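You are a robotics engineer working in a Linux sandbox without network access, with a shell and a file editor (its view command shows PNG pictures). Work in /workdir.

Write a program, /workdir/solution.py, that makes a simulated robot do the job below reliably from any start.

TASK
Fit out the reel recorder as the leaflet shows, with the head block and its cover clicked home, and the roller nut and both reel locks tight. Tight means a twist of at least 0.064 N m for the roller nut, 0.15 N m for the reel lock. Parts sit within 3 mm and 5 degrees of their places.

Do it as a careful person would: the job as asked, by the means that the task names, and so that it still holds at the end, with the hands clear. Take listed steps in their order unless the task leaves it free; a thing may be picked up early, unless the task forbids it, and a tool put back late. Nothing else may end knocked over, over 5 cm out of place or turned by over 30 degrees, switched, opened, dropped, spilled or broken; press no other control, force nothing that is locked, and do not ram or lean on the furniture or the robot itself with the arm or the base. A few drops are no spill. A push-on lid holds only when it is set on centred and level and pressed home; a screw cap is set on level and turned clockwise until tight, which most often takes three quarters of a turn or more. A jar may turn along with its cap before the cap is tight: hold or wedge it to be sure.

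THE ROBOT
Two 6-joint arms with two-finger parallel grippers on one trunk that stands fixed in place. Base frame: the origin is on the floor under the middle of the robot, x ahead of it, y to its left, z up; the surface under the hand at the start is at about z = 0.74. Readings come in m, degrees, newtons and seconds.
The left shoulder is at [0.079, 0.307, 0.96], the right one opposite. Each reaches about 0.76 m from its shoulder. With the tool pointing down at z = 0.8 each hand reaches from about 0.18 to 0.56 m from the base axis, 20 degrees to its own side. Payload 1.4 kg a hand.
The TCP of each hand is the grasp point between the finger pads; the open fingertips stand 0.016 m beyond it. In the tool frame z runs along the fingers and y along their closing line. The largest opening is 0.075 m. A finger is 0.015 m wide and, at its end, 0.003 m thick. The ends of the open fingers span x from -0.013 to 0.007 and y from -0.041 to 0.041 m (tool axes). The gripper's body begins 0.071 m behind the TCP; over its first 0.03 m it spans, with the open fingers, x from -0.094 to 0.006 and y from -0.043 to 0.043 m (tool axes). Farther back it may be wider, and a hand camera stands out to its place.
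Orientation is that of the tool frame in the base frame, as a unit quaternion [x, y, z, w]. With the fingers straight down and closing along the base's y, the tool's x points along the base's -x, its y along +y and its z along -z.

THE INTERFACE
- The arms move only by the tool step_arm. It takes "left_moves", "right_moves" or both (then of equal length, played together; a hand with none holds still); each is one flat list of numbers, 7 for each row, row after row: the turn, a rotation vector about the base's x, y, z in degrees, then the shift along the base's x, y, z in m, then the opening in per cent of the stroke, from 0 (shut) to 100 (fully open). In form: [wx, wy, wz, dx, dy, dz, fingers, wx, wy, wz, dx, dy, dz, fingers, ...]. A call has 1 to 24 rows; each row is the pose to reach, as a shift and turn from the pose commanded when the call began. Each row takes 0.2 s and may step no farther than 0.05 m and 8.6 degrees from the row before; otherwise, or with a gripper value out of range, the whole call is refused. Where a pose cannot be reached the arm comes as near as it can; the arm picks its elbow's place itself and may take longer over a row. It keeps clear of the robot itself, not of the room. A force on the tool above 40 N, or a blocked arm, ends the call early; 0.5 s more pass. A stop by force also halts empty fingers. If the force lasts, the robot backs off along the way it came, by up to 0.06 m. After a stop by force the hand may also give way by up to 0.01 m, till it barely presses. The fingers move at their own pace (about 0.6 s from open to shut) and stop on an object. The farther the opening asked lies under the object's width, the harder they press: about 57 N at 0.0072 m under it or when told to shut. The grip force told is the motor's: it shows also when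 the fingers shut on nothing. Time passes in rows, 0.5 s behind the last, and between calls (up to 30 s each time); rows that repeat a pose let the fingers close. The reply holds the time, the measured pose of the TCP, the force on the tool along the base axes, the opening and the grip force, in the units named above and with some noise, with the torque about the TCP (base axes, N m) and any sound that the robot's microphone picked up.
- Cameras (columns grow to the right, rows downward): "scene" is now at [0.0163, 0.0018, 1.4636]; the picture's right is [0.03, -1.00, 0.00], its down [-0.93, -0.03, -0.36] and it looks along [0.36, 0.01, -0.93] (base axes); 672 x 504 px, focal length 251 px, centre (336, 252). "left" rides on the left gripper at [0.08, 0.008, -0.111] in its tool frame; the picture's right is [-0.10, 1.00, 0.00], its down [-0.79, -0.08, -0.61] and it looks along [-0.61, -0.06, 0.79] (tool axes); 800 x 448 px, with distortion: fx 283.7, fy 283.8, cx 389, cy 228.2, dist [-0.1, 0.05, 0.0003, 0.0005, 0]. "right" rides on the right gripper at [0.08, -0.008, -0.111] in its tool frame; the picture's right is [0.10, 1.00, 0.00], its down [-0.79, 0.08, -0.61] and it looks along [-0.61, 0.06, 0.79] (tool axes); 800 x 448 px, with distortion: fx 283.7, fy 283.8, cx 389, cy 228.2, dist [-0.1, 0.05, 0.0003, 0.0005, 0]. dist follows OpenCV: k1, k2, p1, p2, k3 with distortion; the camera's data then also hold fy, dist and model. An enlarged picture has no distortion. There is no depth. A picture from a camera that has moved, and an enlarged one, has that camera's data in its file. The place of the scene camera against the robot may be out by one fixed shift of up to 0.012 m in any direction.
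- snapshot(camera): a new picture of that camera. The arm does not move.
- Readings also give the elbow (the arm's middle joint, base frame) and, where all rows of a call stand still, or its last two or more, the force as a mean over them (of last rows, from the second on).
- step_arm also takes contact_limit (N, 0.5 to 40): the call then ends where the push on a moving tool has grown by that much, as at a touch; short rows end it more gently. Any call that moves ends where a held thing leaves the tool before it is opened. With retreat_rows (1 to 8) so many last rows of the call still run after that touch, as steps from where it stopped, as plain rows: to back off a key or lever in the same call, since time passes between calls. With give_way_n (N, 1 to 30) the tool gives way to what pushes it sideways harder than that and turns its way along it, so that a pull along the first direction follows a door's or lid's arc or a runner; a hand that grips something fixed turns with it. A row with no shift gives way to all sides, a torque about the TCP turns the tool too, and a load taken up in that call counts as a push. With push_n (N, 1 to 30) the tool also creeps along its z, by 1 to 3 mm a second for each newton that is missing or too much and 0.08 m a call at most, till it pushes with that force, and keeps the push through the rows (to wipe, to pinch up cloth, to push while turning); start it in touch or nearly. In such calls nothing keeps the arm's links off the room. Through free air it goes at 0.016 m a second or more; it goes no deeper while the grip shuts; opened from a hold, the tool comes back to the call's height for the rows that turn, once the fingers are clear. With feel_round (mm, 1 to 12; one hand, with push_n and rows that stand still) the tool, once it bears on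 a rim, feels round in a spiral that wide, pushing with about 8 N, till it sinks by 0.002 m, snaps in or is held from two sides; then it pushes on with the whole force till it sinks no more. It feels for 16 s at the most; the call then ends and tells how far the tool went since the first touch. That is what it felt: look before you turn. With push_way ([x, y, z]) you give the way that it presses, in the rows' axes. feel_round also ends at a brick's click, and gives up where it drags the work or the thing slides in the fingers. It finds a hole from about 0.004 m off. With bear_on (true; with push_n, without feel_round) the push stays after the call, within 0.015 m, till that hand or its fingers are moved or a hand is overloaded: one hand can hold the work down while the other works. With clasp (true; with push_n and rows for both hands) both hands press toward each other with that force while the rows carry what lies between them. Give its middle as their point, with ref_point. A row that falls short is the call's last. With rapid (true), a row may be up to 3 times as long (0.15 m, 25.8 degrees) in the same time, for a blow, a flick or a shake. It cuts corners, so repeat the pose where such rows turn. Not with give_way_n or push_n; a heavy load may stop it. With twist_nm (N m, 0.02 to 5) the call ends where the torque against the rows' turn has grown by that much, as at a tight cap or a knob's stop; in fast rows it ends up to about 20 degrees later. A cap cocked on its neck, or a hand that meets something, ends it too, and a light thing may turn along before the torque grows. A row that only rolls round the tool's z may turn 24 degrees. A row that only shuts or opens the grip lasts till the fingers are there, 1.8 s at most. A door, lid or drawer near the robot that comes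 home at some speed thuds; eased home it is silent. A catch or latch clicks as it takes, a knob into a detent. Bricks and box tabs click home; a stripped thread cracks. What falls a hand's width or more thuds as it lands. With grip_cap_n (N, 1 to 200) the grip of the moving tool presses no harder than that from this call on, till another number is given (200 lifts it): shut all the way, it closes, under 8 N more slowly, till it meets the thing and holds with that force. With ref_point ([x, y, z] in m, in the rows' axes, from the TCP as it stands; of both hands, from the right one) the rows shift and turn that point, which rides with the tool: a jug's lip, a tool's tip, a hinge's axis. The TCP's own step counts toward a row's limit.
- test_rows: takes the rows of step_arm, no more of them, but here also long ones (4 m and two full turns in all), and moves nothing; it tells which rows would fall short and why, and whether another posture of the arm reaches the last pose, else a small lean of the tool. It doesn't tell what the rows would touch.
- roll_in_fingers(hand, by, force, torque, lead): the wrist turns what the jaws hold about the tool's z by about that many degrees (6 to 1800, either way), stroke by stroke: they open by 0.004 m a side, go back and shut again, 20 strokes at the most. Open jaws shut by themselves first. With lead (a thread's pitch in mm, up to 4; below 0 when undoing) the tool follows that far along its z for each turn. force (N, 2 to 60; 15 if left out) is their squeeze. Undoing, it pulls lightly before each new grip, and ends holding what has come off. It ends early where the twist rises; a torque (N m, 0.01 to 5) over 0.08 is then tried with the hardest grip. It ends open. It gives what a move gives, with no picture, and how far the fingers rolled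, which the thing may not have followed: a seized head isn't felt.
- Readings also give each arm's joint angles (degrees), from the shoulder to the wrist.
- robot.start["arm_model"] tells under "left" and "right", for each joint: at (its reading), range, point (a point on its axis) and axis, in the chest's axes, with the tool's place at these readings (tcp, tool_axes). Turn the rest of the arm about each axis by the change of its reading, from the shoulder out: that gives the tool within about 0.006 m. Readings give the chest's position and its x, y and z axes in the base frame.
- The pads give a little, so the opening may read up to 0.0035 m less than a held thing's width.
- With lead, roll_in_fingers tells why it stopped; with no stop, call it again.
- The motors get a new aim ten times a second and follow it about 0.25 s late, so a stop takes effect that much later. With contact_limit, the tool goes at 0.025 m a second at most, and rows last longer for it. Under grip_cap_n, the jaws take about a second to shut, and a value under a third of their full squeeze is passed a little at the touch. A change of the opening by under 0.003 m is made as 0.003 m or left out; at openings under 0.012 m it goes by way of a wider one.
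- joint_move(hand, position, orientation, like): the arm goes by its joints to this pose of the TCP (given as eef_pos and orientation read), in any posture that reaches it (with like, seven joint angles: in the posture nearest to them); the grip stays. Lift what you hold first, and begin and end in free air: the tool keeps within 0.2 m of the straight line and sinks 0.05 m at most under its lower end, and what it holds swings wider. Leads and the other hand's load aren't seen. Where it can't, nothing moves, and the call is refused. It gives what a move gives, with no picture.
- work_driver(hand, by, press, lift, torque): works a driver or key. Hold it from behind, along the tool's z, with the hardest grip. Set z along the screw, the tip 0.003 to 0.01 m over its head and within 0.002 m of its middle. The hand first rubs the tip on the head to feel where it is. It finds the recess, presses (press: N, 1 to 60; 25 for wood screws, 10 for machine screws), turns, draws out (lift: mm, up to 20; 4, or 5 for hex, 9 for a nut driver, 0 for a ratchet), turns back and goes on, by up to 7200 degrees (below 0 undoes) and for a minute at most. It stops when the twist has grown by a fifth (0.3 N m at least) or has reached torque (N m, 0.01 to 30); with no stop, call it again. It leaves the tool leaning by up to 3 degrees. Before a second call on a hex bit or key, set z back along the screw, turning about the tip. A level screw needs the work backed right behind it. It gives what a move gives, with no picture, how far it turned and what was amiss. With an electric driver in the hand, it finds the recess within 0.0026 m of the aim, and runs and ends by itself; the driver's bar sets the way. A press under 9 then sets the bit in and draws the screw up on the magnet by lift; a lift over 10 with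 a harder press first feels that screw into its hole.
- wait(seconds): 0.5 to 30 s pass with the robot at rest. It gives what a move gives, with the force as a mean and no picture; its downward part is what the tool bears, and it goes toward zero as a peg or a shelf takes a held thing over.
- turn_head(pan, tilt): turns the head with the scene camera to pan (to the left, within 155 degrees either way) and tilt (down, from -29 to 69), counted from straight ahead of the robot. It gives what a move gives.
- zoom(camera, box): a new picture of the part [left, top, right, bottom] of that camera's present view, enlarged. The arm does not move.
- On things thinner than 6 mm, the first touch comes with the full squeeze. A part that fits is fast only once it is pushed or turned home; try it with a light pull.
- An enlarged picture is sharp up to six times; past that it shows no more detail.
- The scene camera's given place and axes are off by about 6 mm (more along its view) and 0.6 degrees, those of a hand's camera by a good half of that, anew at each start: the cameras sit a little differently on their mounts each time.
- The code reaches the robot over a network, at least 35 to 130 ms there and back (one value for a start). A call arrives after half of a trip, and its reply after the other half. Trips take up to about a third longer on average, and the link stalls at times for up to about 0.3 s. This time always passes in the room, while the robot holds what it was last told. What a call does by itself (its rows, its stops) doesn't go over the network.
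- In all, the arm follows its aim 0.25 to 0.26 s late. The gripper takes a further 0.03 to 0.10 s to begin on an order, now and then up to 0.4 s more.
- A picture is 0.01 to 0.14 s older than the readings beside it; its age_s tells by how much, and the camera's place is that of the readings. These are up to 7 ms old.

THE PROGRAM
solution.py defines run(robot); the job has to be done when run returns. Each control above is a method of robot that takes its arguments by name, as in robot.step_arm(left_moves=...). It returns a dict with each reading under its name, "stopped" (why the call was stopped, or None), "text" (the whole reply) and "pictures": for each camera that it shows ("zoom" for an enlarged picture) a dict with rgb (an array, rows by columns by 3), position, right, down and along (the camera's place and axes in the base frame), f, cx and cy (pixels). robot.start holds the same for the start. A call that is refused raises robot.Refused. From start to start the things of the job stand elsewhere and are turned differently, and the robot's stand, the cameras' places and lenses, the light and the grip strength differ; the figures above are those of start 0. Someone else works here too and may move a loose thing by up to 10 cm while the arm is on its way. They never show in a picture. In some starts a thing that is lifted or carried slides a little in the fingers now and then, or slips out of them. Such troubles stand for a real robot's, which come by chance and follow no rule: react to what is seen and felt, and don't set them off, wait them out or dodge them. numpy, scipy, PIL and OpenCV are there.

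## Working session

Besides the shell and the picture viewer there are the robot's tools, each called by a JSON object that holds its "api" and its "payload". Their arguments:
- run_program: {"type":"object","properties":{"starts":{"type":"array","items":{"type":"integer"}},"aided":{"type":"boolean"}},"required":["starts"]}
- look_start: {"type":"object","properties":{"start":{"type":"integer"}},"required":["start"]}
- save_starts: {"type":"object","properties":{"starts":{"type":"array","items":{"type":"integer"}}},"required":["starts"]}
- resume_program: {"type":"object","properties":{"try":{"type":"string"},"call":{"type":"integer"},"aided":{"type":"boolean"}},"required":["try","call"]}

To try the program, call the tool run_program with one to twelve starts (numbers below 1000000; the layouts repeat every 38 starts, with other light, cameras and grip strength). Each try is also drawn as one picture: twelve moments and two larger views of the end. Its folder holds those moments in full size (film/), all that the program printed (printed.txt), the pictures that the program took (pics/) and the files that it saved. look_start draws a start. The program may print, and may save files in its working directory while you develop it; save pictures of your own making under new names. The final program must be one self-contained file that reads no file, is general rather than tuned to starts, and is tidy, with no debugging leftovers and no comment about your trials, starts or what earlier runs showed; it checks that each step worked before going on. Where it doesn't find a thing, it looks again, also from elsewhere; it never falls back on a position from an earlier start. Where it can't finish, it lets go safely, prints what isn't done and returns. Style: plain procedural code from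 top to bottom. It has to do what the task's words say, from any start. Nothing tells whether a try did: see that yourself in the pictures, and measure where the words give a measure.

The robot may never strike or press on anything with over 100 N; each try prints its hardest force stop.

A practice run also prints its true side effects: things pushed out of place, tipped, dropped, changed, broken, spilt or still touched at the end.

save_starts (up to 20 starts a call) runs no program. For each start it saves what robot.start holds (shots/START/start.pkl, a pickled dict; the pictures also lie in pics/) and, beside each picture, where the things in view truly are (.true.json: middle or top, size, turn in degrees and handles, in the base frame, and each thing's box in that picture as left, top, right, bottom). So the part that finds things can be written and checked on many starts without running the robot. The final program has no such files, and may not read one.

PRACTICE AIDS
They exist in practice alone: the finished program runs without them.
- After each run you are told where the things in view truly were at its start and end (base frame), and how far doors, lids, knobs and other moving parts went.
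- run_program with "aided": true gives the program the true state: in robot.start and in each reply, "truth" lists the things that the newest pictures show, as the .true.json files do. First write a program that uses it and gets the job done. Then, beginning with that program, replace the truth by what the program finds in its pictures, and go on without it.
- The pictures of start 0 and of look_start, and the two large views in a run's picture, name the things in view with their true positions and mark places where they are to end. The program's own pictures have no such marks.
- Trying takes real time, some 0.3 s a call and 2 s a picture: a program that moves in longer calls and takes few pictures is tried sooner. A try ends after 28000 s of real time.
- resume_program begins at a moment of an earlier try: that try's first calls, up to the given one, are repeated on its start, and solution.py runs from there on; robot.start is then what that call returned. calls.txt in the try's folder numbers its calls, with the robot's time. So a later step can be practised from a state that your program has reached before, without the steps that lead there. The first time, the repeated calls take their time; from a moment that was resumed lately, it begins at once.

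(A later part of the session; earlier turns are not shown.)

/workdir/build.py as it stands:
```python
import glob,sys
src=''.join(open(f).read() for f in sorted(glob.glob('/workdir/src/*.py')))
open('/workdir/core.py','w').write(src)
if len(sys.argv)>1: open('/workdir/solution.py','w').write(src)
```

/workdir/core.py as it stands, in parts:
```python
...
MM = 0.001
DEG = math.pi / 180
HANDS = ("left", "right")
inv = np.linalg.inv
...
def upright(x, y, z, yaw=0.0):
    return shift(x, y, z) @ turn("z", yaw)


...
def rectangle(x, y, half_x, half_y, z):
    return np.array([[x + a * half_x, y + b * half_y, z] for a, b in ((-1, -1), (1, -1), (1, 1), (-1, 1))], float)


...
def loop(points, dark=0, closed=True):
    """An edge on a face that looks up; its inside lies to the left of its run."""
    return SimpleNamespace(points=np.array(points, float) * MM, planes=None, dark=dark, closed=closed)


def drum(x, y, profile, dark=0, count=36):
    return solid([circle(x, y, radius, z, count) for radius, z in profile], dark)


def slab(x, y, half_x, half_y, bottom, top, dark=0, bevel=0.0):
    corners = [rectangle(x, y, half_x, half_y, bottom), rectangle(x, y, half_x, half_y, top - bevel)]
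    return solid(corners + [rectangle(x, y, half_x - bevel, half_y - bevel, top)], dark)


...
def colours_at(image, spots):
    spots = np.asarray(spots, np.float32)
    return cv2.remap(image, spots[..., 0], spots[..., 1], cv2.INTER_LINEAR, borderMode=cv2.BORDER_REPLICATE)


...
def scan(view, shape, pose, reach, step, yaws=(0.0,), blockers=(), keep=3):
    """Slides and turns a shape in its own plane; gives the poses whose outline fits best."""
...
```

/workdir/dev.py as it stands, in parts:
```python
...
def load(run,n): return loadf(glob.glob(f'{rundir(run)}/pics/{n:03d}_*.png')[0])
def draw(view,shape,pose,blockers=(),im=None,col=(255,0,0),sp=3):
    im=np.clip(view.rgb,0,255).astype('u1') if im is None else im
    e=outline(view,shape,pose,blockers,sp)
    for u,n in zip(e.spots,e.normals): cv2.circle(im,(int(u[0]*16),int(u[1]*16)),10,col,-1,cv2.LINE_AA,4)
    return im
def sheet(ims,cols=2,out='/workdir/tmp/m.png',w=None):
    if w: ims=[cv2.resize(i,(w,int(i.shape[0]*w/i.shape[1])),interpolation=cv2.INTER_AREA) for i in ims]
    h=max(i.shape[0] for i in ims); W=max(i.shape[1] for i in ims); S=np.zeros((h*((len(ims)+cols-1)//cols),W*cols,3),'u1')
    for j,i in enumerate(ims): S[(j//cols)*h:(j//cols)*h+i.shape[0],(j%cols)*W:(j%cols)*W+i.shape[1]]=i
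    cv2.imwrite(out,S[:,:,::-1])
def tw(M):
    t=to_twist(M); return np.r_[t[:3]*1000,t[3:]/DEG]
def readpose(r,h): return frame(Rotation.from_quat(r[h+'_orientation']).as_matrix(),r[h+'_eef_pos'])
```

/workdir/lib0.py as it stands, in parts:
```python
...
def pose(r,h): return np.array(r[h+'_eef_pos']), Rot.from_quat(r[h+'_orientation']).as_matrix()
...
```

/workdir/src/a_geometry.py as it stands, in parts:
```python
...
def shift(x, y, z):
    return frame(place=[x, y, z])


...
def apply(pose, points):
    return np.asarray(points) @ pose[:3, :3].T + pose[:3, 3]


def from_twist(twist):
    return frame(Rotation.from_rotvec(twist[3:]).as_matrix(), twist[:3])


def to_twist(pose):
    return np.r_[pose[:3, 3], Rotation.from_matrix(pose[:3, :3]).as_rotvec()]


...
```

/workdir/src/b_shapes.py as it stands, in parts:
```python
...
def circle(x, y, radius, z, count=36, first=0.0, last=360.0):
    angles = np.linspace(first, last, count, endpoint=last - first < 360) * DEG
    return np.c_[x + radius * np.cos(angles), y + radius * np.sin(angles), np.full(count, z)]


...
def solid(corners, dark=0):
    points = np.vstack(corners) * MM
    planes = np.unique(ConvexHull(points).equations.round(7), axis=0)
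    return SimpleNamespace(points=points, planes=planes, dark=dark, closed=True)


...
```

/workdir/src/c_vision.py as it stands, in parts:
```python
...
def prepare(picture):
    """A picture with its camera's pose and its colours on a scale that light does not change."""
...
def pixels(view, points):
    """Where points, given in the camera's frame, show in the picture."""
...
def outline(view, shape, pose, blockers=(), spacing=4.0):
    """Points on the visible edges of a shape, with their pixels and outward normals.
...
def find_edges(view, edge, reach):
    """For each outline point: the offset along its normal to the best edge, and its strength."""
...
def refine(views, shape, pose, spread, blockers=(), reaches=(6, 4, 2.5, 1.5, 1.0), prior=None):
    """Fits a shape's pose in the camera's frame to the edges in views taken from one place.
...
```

```bash
cd /workdir; cat > tmp/fing.py <<'EOF'
import sys; sys.path.insert(0,'/workdir')
from dev import *
def fingers(opening,p):
    t0,t1,t2,b0,b1,b2,t3,b3,zk=p
    half=opening/MM/2; sh=[]
    for s in (-1,1):
        lv=[(16,6,b0,t0),(14.5,7,b1,t1),(zk,7,b2,t2),(-30,7,b3,t3)]
        for a,d in ((lv[:3],1),(lv[2:],1),([lv[3],(-70,7,-90,30)],None)):
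            sh.append(solid([[(x,s*(half+y),z) for z,f,b,t in a for x in (f,b) for y in (0,t)]],d))
    return sh
p0=np.array([1.8,2.6,6.8,-5,-7.3,-27,15,-45,-9.])
D=[]
for i in range(20):
    s=pickle.load(open(f'shots/{i}/start.pkl','rb'))
    for h in HANDS:
        v=prepare(s['pictures'][h]); D.append((i,h,v,inv(v.pose)@readpose(s,h),s[h+'_opening']))
for h in HANDS:
    t=np.array([to_twist(inv(d[3])) for d in D if d[1]==h]); print(h,np.round(t.mean(0),5).tolist(),t.std(0)*1000)
NOM={h:from_twist(np.array([to_twist(inv(d[3])) for d in D if d[1]==h]).mean(0)) for h in HANDS}
def fit(p,init=None):
    out=[]; sh=fingers(0.075,p)
    for k,(i,h,v,P,o) in enumerate(D):
        P=inv(NOM[h]); sp=[.004]*3+[.003]*3
        f=refine([v],sh,P if init is None else init[k].pose,sp,(),(14,10,6,4,2.5,1.5,1) if init is None else (2,1),prior=P); out.append(f)
    return out
out=fit(p0); p=p0
for it in range(6):
    sh=fingers(0.075,p); obs=[]
    # residual fields by re-projection of the outline under changed parameters
    A=[];b=[]
    for (i,h,v,P,o),f in zip(D,out):
        e=outline(v,sh,f.pose,(),3); off,stg=find_edges(v,e,3); ok=stg>0.3
        J=[]
        for k in range(len(p)):
            q=p.copy(); q[k]+=0.3; e2=outline(v,fingers(0.075,q),f.pose,(),0.3)
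            j=np.argmin(((e.spots[:,None]-e2.spots[None])**2).sum(2),1); J.append(np.clip(((e2.spots[j]-e.spots)*e.normals).sum(1)/0.3,-3,3))
        J=np.array(J).T[ok]; r=off[ok]; w=1/(1+(r/0.7)**2)
        Jt=np.array([((pixels(v,apply(f.pose@shift(*u*1e-4),e.points))-e.spots)*e.normals).sum(1)*10 for u in np.eye(3)]).T[ok]
        A.append((J*w[:,None],Jt*w[:,None],r*w,tw(NOM[h]@f.pose)[:3]))
    n=len(p); N=n+3*len(A); H=np.zeros((N,N)); g=np.zeros(N)
    for k,(J,Jt,r,t) in enumerate(A):
        idx=np.r_[:n,n+3*k:n+3*k+3]; JJ=np.c_[J,Jt]; H[np.ix_(idx,idx)]+=JJ.T@JJ; g[idx]+=JJ.T@r
    H[:n,:n]+=np.eye(n)*2; g[:n]+=2*(p0-p); H+=np.eye(N)*1e-3
    d=np.linalg.solve(H,g); p=p+d[:n]; out=fit(p,out); print(p,np.mean([f.share for f in out]))
T=np.array([tw(inv(NOM[d[1]])@np.eye(4))*0+tw(inv(NOM[d[1]]@f.pose)) for d,f in zip(D,out)])
print('mean',T.mean(0),'std',T.std(0))
for d,f,t in zip(D,out,T):
    if d[0] in (0,9,3) or f.share<0.8: print(d[0],d[1],round(f.share,2),t)
sh=fingers(0.075,p); ims=[]
for k in (0,1,18,19):
    im=np.clip(D[k][2].rgb,0,255).astype('u1')[160:300,260:540]; im=cv2.resize(im,None,fx=3,fy=3,interpolation=cv2.INTER_CUBIC)
    for u in outline(D[k][2],sh,out[k].pose,(),2).spots: cv2.circle(im,(int((u[0]-260+.5)*3),int((u[1]-160+.5)*3)),1,(255,0,0),-1)
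    ims.append(im)
sheet(ims)
EOF
python3 tmp/fing.py
```

```text
left [0.08052, 0.00792, -0.11234, -0.4969, -0.54733, 1.60136] [0.39 0.45 0.37 1.32 1.18 1.3 ]
right [0.0803, -0.00805, -0.11001, -0.5337, -0.48342, 1.41598] [0.86 0.57 0.77 0.78 0.75 1.12]
[  1.76   2.61   6.79  -4.62  -7.21 -25.64  14.95 -43.37  -9.54] 0.5891852910561702
[  1.59   2.57   6.74  -4.54  -7.3  -25.2   14.86 -41.96  -9.73] 0.6223852675360302
[  1.56   2.52   6.7   -4.57  -7.34 -25.13  14.78 -40.22  -9.84] 0.6623296079016198
[  1.65   2.47   6.65  -4.66  -7.41 -25.15  14.71 -39.06  -9.86] 0.6855226214349666
[  1.77   2.44   6.61  -4.62  -7.48 -25.12  14.65 -38.63  -9.84] 0.6887453815955136
[  1.96   2.42   6.57  -4.62  -7.53 -25.08  14.6  -38.42  -9.8 ] 0.6876934722055912
mean [ 0.68  0.61  0.27  0.    0.   -0.  ] std [2.21 2.18 3.44 0.05 0.02 0.03]
0 left 0.72 [ 2.52 -0.84  1.22 -0.04  0.03  0.02]
0 right 0.68 [ 0.68 -0.13  3.32  0.05  0.02 -0.04]
1 left 0.64 [ 1.79  3.05 -0.81 -0.1   0.02  0.06]
1 right 0.75 [ 0.49  2.17  0.67  0.1  -0.01 -0.07]
2 left 0.67 [ 1.62 -2.87  0.24 -0.02 -0.    0.02]
2 right 0.75 [ 1.59  0.99 -1.32  0.1   0.01 -0.07]
3 left 0.76 [ 0.43 -2.57  5.71 -0.08  0.03  0.05]
3 right 0.67 [-2.54  1.03  5.63 -0.   -0.05 -0.01]
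4 left 0.68 [ 0.48  1.12  1.6   0.01  0.01 -0.  ]
4 right 0.51 [-0.23 -3.42  1.66  0.09 -0.01 -0.06]
5 left 0.69 [ 0.09 -0.74 -3.33  0.03  0.   -0.03]
5 right 0.74 [-0.54  2.03 -0.74 -0.05  0.03  0.03]
6 left 0.77 [-1.37  0.42  3.7   0.05  0.02 -0.03]
6 right 0.71 [-5.35  0.89  5.97  0.03  0.04 -0.02]
7 left 0.7 [ 1.45  4.22  0.89  0.   -0.02 -0.  ]
7 right 0.7 [ 1.33  0.41 -8.79  0.04 -0.03 -0.05]
8 left 0.25 [-0.34  2.14  0.58 -0.01 -0.02  0.01]
8 right 0.76 [-0.37  2.43  1.56  0.03 -0.03 -0.02]
9 left 0.65 [ 3.66 -0.76 -1.5  -0.01 -0.    0.01]
9 right 0.74 [ 2.27 -0.38  2.5  -0.03 -0.02  0.01]
10 left 0.75 [ 3.07  0.35  5.08  0.08 -0.   -0.05]
10 right 0.61 [ 1.4   3.23 -3.88  0.04 -0.01 -0.04]
11 left 0.69 [ 4.1  -3.89 -0.15  0.01 -0.02 -0.01]
11 right 0.72 [-1.2   3.41 -4.39 -0.07  0.    0.03]
12 left 0.68 [ 1.63 -0.88  1.2  -0.03  0.03  0.01]
12 right 0.7 [-2.38 -1.5   0.18  0.06 -0.02 -0.04]
13 left 0.77 [ 5.89  3.99 -2.79  0.03 -0.01 -0.03]
13 right 0.75 [-1.97  5.78  2.83  0.04  0.01 -0.04]
14 left 0.75 [ 2.28 -1.33 -1.29 -0.08  0.02  0.05]
14 right 0.69 [ 1.83  1.77  1.52 -0.04  0.01  0.02]
15 left 0.68 [-0.1   1.91  3.3  -0.04 -0.01  0.03]
15 right 0.73 [ 4.64  0.41 -6.13 -0.07  0.01  0.04]
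16 left 0.73 [-1.93  3.41  7.95 -0.06 -0.02  0.04]
16 right 0.64 [-1.52  2.48 -0.97  0.01  0.01 -0.01]
17 left 0.66 [-0.52  1.09  0.33 -0.03  0.01  0.02]
17 right 0.59 [-2.98 -1.09 -0.82  0.04 -0.   -0.02]
18 left 0.75 [ 1.79 -0.3  -5.49  0.01 -0.   -0.01]
18 right 0.68 [ 2.86 -2.12 -3.95 -0.01  0.01  0.01]
19 left 0.64 [ 0.28 -1.68  0.02  0.05  0.01 -0.03]
19 right 0.75 [ 2.37  0.07 -0.33 -0.06  0.01  0.04]
```

View /workdir/tmp/m.png

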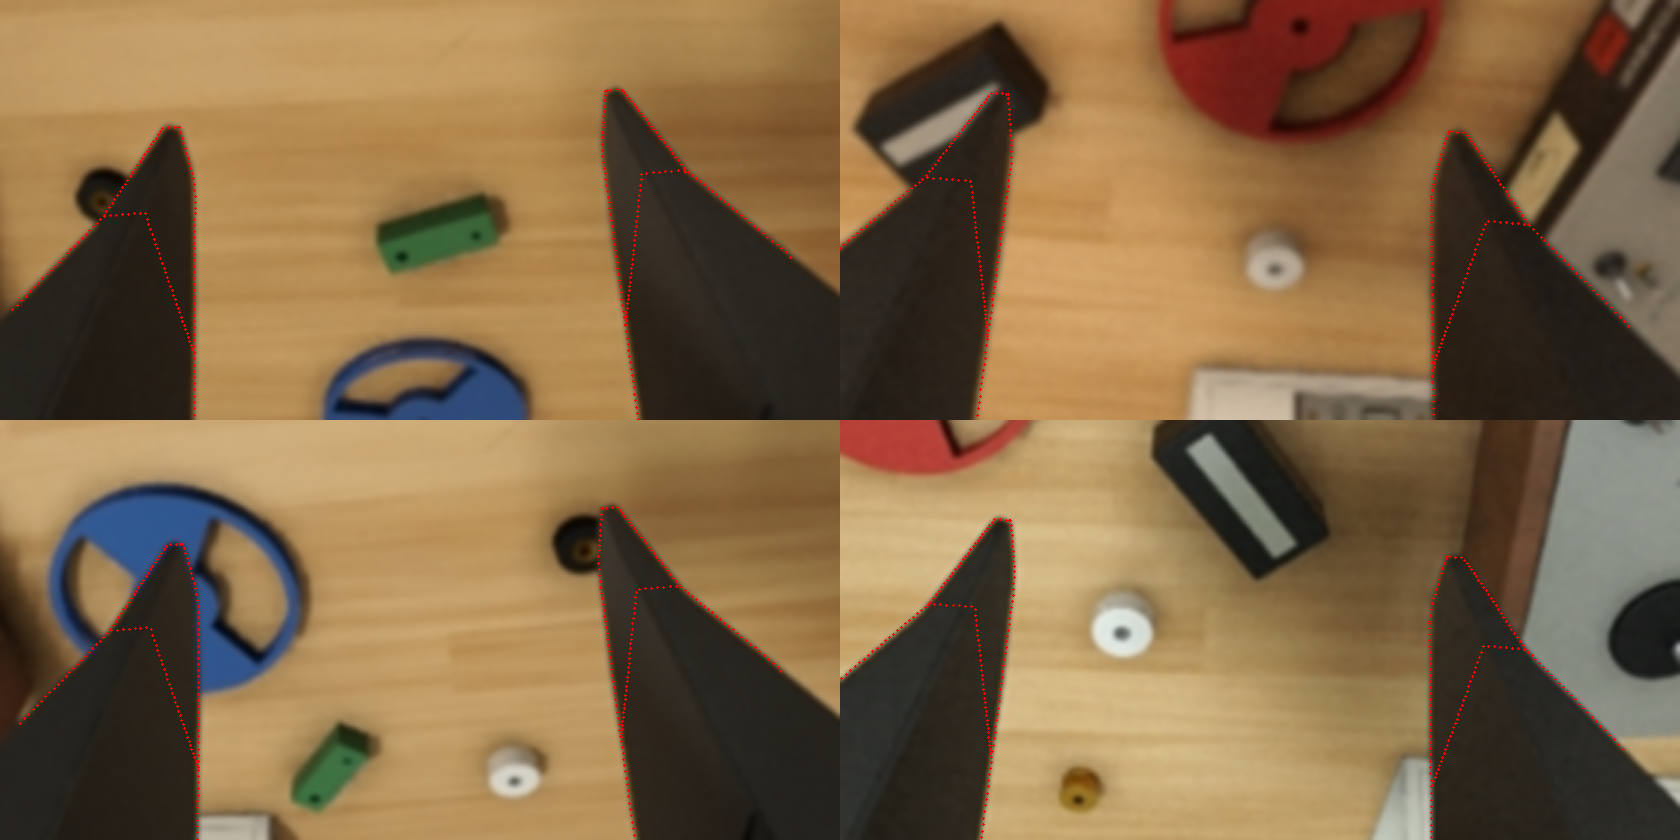

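```bash
cd /workdir
cat > tmp/parts.py <<'EOF'
import sys; sys.path.insert(0,'/workdir')
from dev import *
def ortho(v,P,z,hw,hh,k):
    x,y=np.meshgrid((np.arange(2*hw*k)+.5)/k-hw,hh-(np.arange(2*hh*k)+.5)/k)
    u=pixels(v,apply(P,np.stack([x,y,np.full_like(x,z)],-1)*MM)); im=colours_at(v.raw,u); im=(255*(im/255.)**0.7).astype('u1')
    for a in range(-hw,hw+1):
        if a%5==0:
            cv2.line(im,((a+hw)*k,0),((a+hw)*k,2*hh*k if a==0 else 14 if a%10==0 else 7),(0,0,255),1)
    for a in range(-hh,hh+1):
        if a%5==0: cv2.line(im,(0,(a+hh)*k),(2*hw*k if a==0 else 14 if a%10==0 else 7,(a+hh)*k),(0,0,255),1)
    return im
S={'lock':([drum(0,0,[(14.3,0),(14.3,18)]),loop(circle(0,0,14.2,18)),loop(circle(0,0,4.2,18))],18),
'nut':([drum(0,0,[(10,0),(10,14)]),loop(circle(0,0,10,14)),loop(circle(0,0,3.2,14))],14),
'guide':([drum(0,0,[(11,0),(11,3)]),drum(0,0,[(11,13),(11,16)]),loop(circle(0,0,3.2,16))],16),
'pinch':([drum(0,0,[(14,0),(14,12)]),loop(circle(0,0,6.5,12)),loop(circle(0,0,3.2,12))],12),
'block':([slab(0,0,30,11,0,19),loop(rectangle(0,0,30,11,19))],19),
'cover':([slab(0,0,39.5,20.5,0,32)],32),
'reel':([drum(0,0,[(63.5,0),(63.5,12)],0,64),loop(circle(0,0,4.2,12))],12)}
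J=[('lock',3,(.315,.295,107)),('nut',49,(.473,-.45,74)),('guide',45,(.387,-.423,0)),('pinch',6,(.453,.251,64)),('block',11,(.484,.422,107)),('cover',53,(.451,-.344,-54)),('reel',59,(.393,-.19,-130)),('reel',17,(.629,.41,-160))]
ims=[];ov=[]
for n,k,(x,y,a) in J:
    v=load(4,k); sh,top=S[n]; P=inv(v.pose)@upright(x,y,0.745,a*DEG)
    c=scan(v,sh,P,0.016,0.001,np.array([-6,-3,0,3,6])*DEG if n in('block','cover') else (0,))
    f=max([refine([v],sh,p,[.01]*3+[.03,.03,.05 if n in('block','cover') else 1e-4],(),(4,3,2,1.5,1,.6,.4)) for p in c],key=lambda f:f.share)
    print(n,round(f.share,2),tw(v.pose@f.pose))
    hw,kk={'block':(40,10),'cover':(50,8),'reel':(70,5)}.get(n,(20,10)); ims.append(ortho(v,f.pose,top,hw,{'block':20,'cover':25}.get(n,hw),kk)); ov.append(draw(v,sh,f.pose))
    pickle.dump(f.pose,open(f'/workdir/tmp/pose_{k}.pkl','wb'))
W=np.zeros((1500,1600,3),'u1')
for i in range(4): W[:400,400*i:400*i+400]=ims[i]
W[400:800,:800]=ims[4];W[400:800,800:]=ims[5];W[800:,:700]=ims[6];W[800:,800:1500]=ims[7]
cv2.imwrite('/workdir/tmp/m1.png',W[:,:,::-1]); sheet(ov,3,w=533)
EOF
python3 tmp/parts.py
```

```text
lock 0.82 [314.42 293.64 747.83  -0.33   0.08 107.  ]
nut 0.81 [ 471.85 -450.84  742.24   -2.     -1.65   73.99]
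guide 0.92 [ 383.7  -423.31  746.85   -0.83   -1.2     0.  ]
pinch 0.93 [453.87 248.46 742.83  -0.68   0.1   64.  ]
block 0.65 [484.25 423.72 745.57  -2.7   -2.44 105.22]
cover 0.9 [ 452.22 -345.27  738.54   -0.56   -0.4   -55.86]
reel 0.96 [ 393.52 -190.06  740.69   -1.34   -1.33 -129.99]
reel 0.96 [ 636.46  410.64  745.18    2.93    0.83 -159.97]
```

View /workdir/tmp/m1.png

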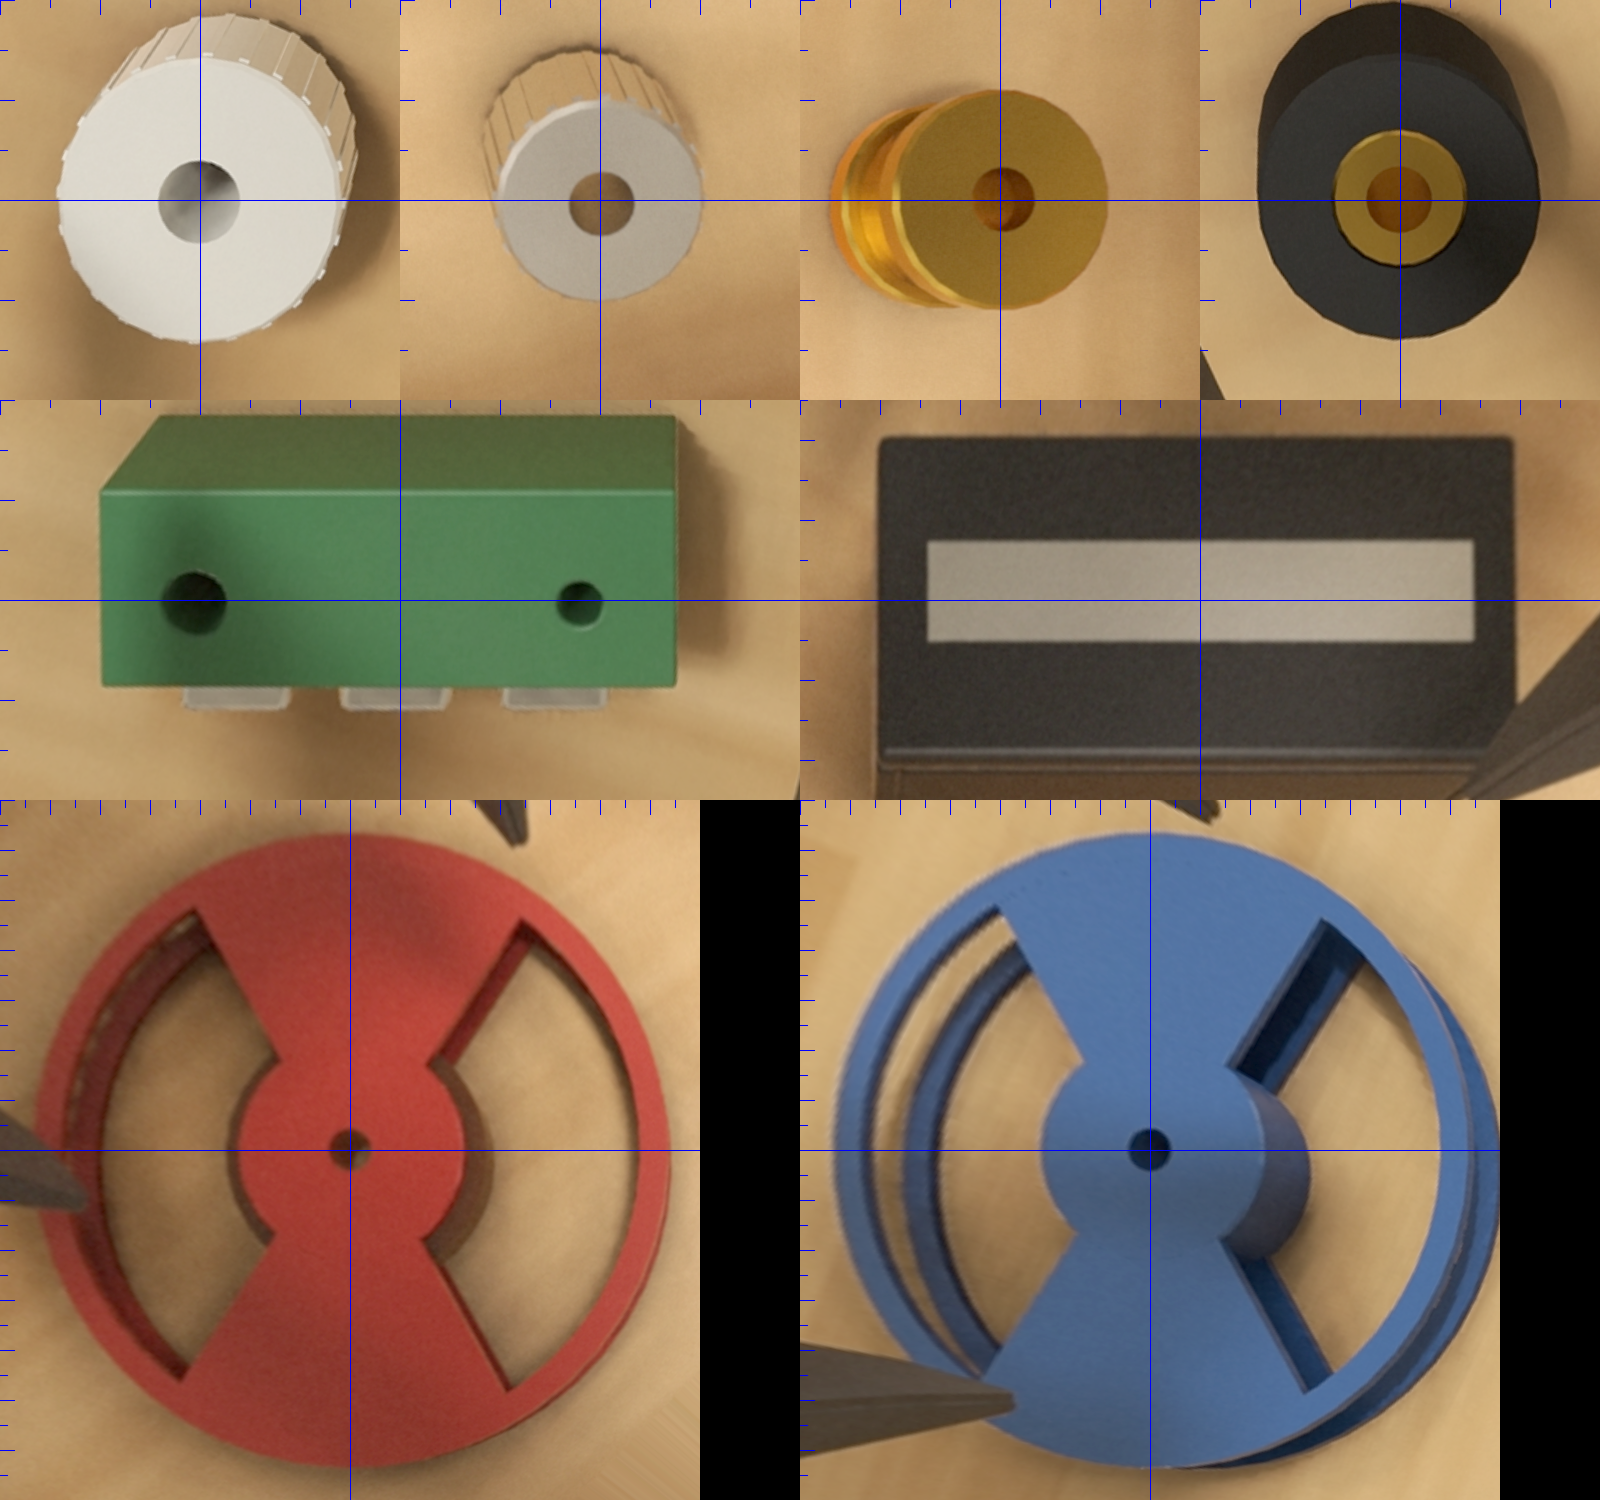

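```bash
cd /workdir; cat > pfit.py <<'EOF'
from dev import *
def pfit(fn,p0,sig,items,iters=8,reach=1.0):
    """items: list of dict(views,pose,spread,blockers)"""
    p0=np.array(p0,float); p=p0.copy(); n=len(p)
    for it in range(iters):
        sh=fn(p); N=n+6*len(items); H=np.zeros((N,N)); g=np.zeros(N); shs=[fn(p+0.1*np.eye(n)[k]) for k in range(n)]; sc=[]
        for k,d in enumerate(items):
            d.setdefault('prior',d['pose']); bl=d.get('blockers',())
            idx=np.r_[:n,n+6*k:n+6*k+6]; ok_=[]
            for v in d['views']:
                e=outline(v,sh,d['pose'],bl,3); span=max(1.5,reach*v.focal[0]/284*(2 if it<iters//2 else 1)); r,stg=find_edges(v,e,span); J=[]
                for s2 in shs:
                    e2=outline(v,s2,d['pose'],bl,0.4); j=np.argmin(((e.spots[:,None]-e2.spots[None])**2).sum(2)+100*(1-e.normals@e2.normals.T),1)
                    J.append(np.clip(((e2.spots[j]-e.spots)*e2.normals[j]).sum(1)/0.1,-v.focal[0]/80,v.focal[0]/80))
                Jt=[((pixels(v,apply(d['pose']@from_twist(u*1e-5),e.points))-e.spots)*e.normals).sum(1)/1e-5 for u in np.eye(6)]
                JJ=np.array(J+Jt).T; w=np.tanh(stg/.15)*(stg>.04)/(1+(r/(span/2.5))**2)**2
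                H[np.ix_(idx,idx)]+=JJ.T@(JJ*w[:,None]); g[idx]+=JJ.T@(w*r); ok_+=list((np.abs(r)<0.8+v.focal[0]/1200)&(stg>.04))
            I=1/np.square(d['spread']); H[idx[n:],idx[n:]]+=I; g[idx[n:]]-=I*to_twist(inv(d['prior'])@d['pose']); sc.append(np.mean(ok_))
        I=1/np.square(sig); H[np.arange(n),np.arange(n)]+=I; g[:n]+=I*(p0-p)
        x=np.linalg.solve(H,g); p=p+x[:n]
        for k,d in enumerate(items): d['pose']=d['pose']@from_twist(x[n+6*k:n+6*k+6])
    print('p',p,'share',np.array(sc)); return p
EOF
cat > tmp/blk.py <<'EOF'
import sys; sys.path.insert(0,'/workdir')
from pfit import *
def block(p):
    b,f,h,r1,r2,L=p
    return [slab(0,(b-f)/2,L,(b+f)/2,0,h,0),loop(circle(-20,0,r1,h,16),1),loop(circle(20,0,r2,h,16),1),loop(rectangle(0,(b-f)/2,L,(b+f)/2,h))]
p0=[11.5,9.5,19,3.3,2.3,30]; items=[]
for k in (11,14):
    v=load(4,k); P=inv(v.pose)@upright(.484,.422,0.745,107*DEG); sh=block(p0)
    c=scan(v,sh,P,0.016,0.001,np.array([-6,-3,0,3,6])*DEG)
    f=max([refine([v],sh,p,[.01]*3+[.03,.03,.05],(),(6,4,3,2,1.5,1)) for p in c],key=lambda f:f.share)
    items.append(dict(views=[v],pose=f.pose,spread=[.02]*3+[.05]*3))
p=pfit(block,p0,[2,2,2,1,1,1],items,12,1.5)
ims=[draw(d['views'][0],block(p),d['pose']) for d in items]
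for d in items: print(tw(d['views'][0].pose@d['pose']))
def guide(p):
    h1,h2,rw,c,rh=p
    return [drum(0,0,[(11,0),(11,h1-c),(11-c,h1)]),drum(0,0,[(rw,h1),(rw,h2)]),drum(0,0,[(11-c,h2),(11,h2+c),(11,16-c),(11-c,16)]),loop(circle(0,0,rh,16,20),0)]
p0=[3.5,12.5,9,.6,3.2]; items=[]
for k,xy in ((45,(.387,-.423)),(21,(.553,.243)),(7,(.553,.243))):
    v=load(4,k); P=inv(v.pose)@upright(*xy,0.745); sh=guide(p0)
    c=scan(v,sh,P,0.025,0.001)
    f=max([refine([v],sh,p,[.01]*3+[.03,.03,1e-4],(),(4,3,2,1.5,1)) for p in c],key=lambda f:f.share)
    items.append(dict(views=[v],pose=f.pose,spread=[.02]*3+[.05]*2+[1e-4]))
p=pfit(guide,p0,[2,2,2,.3,1],items,10,0.7)
ims+=[draw(d['views'][0],guide(p),d['pose']) for d in items[:2]]
sheet(ims)
EOF
python3 tmp/blk.py
```

```text
p [11.98  8.78 18.5   3.34  2.35 29.9 ] share [1.   0.98]
[488.05 422.44 740.33  -1.5   -1.38 105.33]
[488.98 424.4  745.94  -1.44  -2.85 105.6 ]
p [ 3.31 11.87  9.66  0.26  3.22] share [0.89 0.85 0.87]
```

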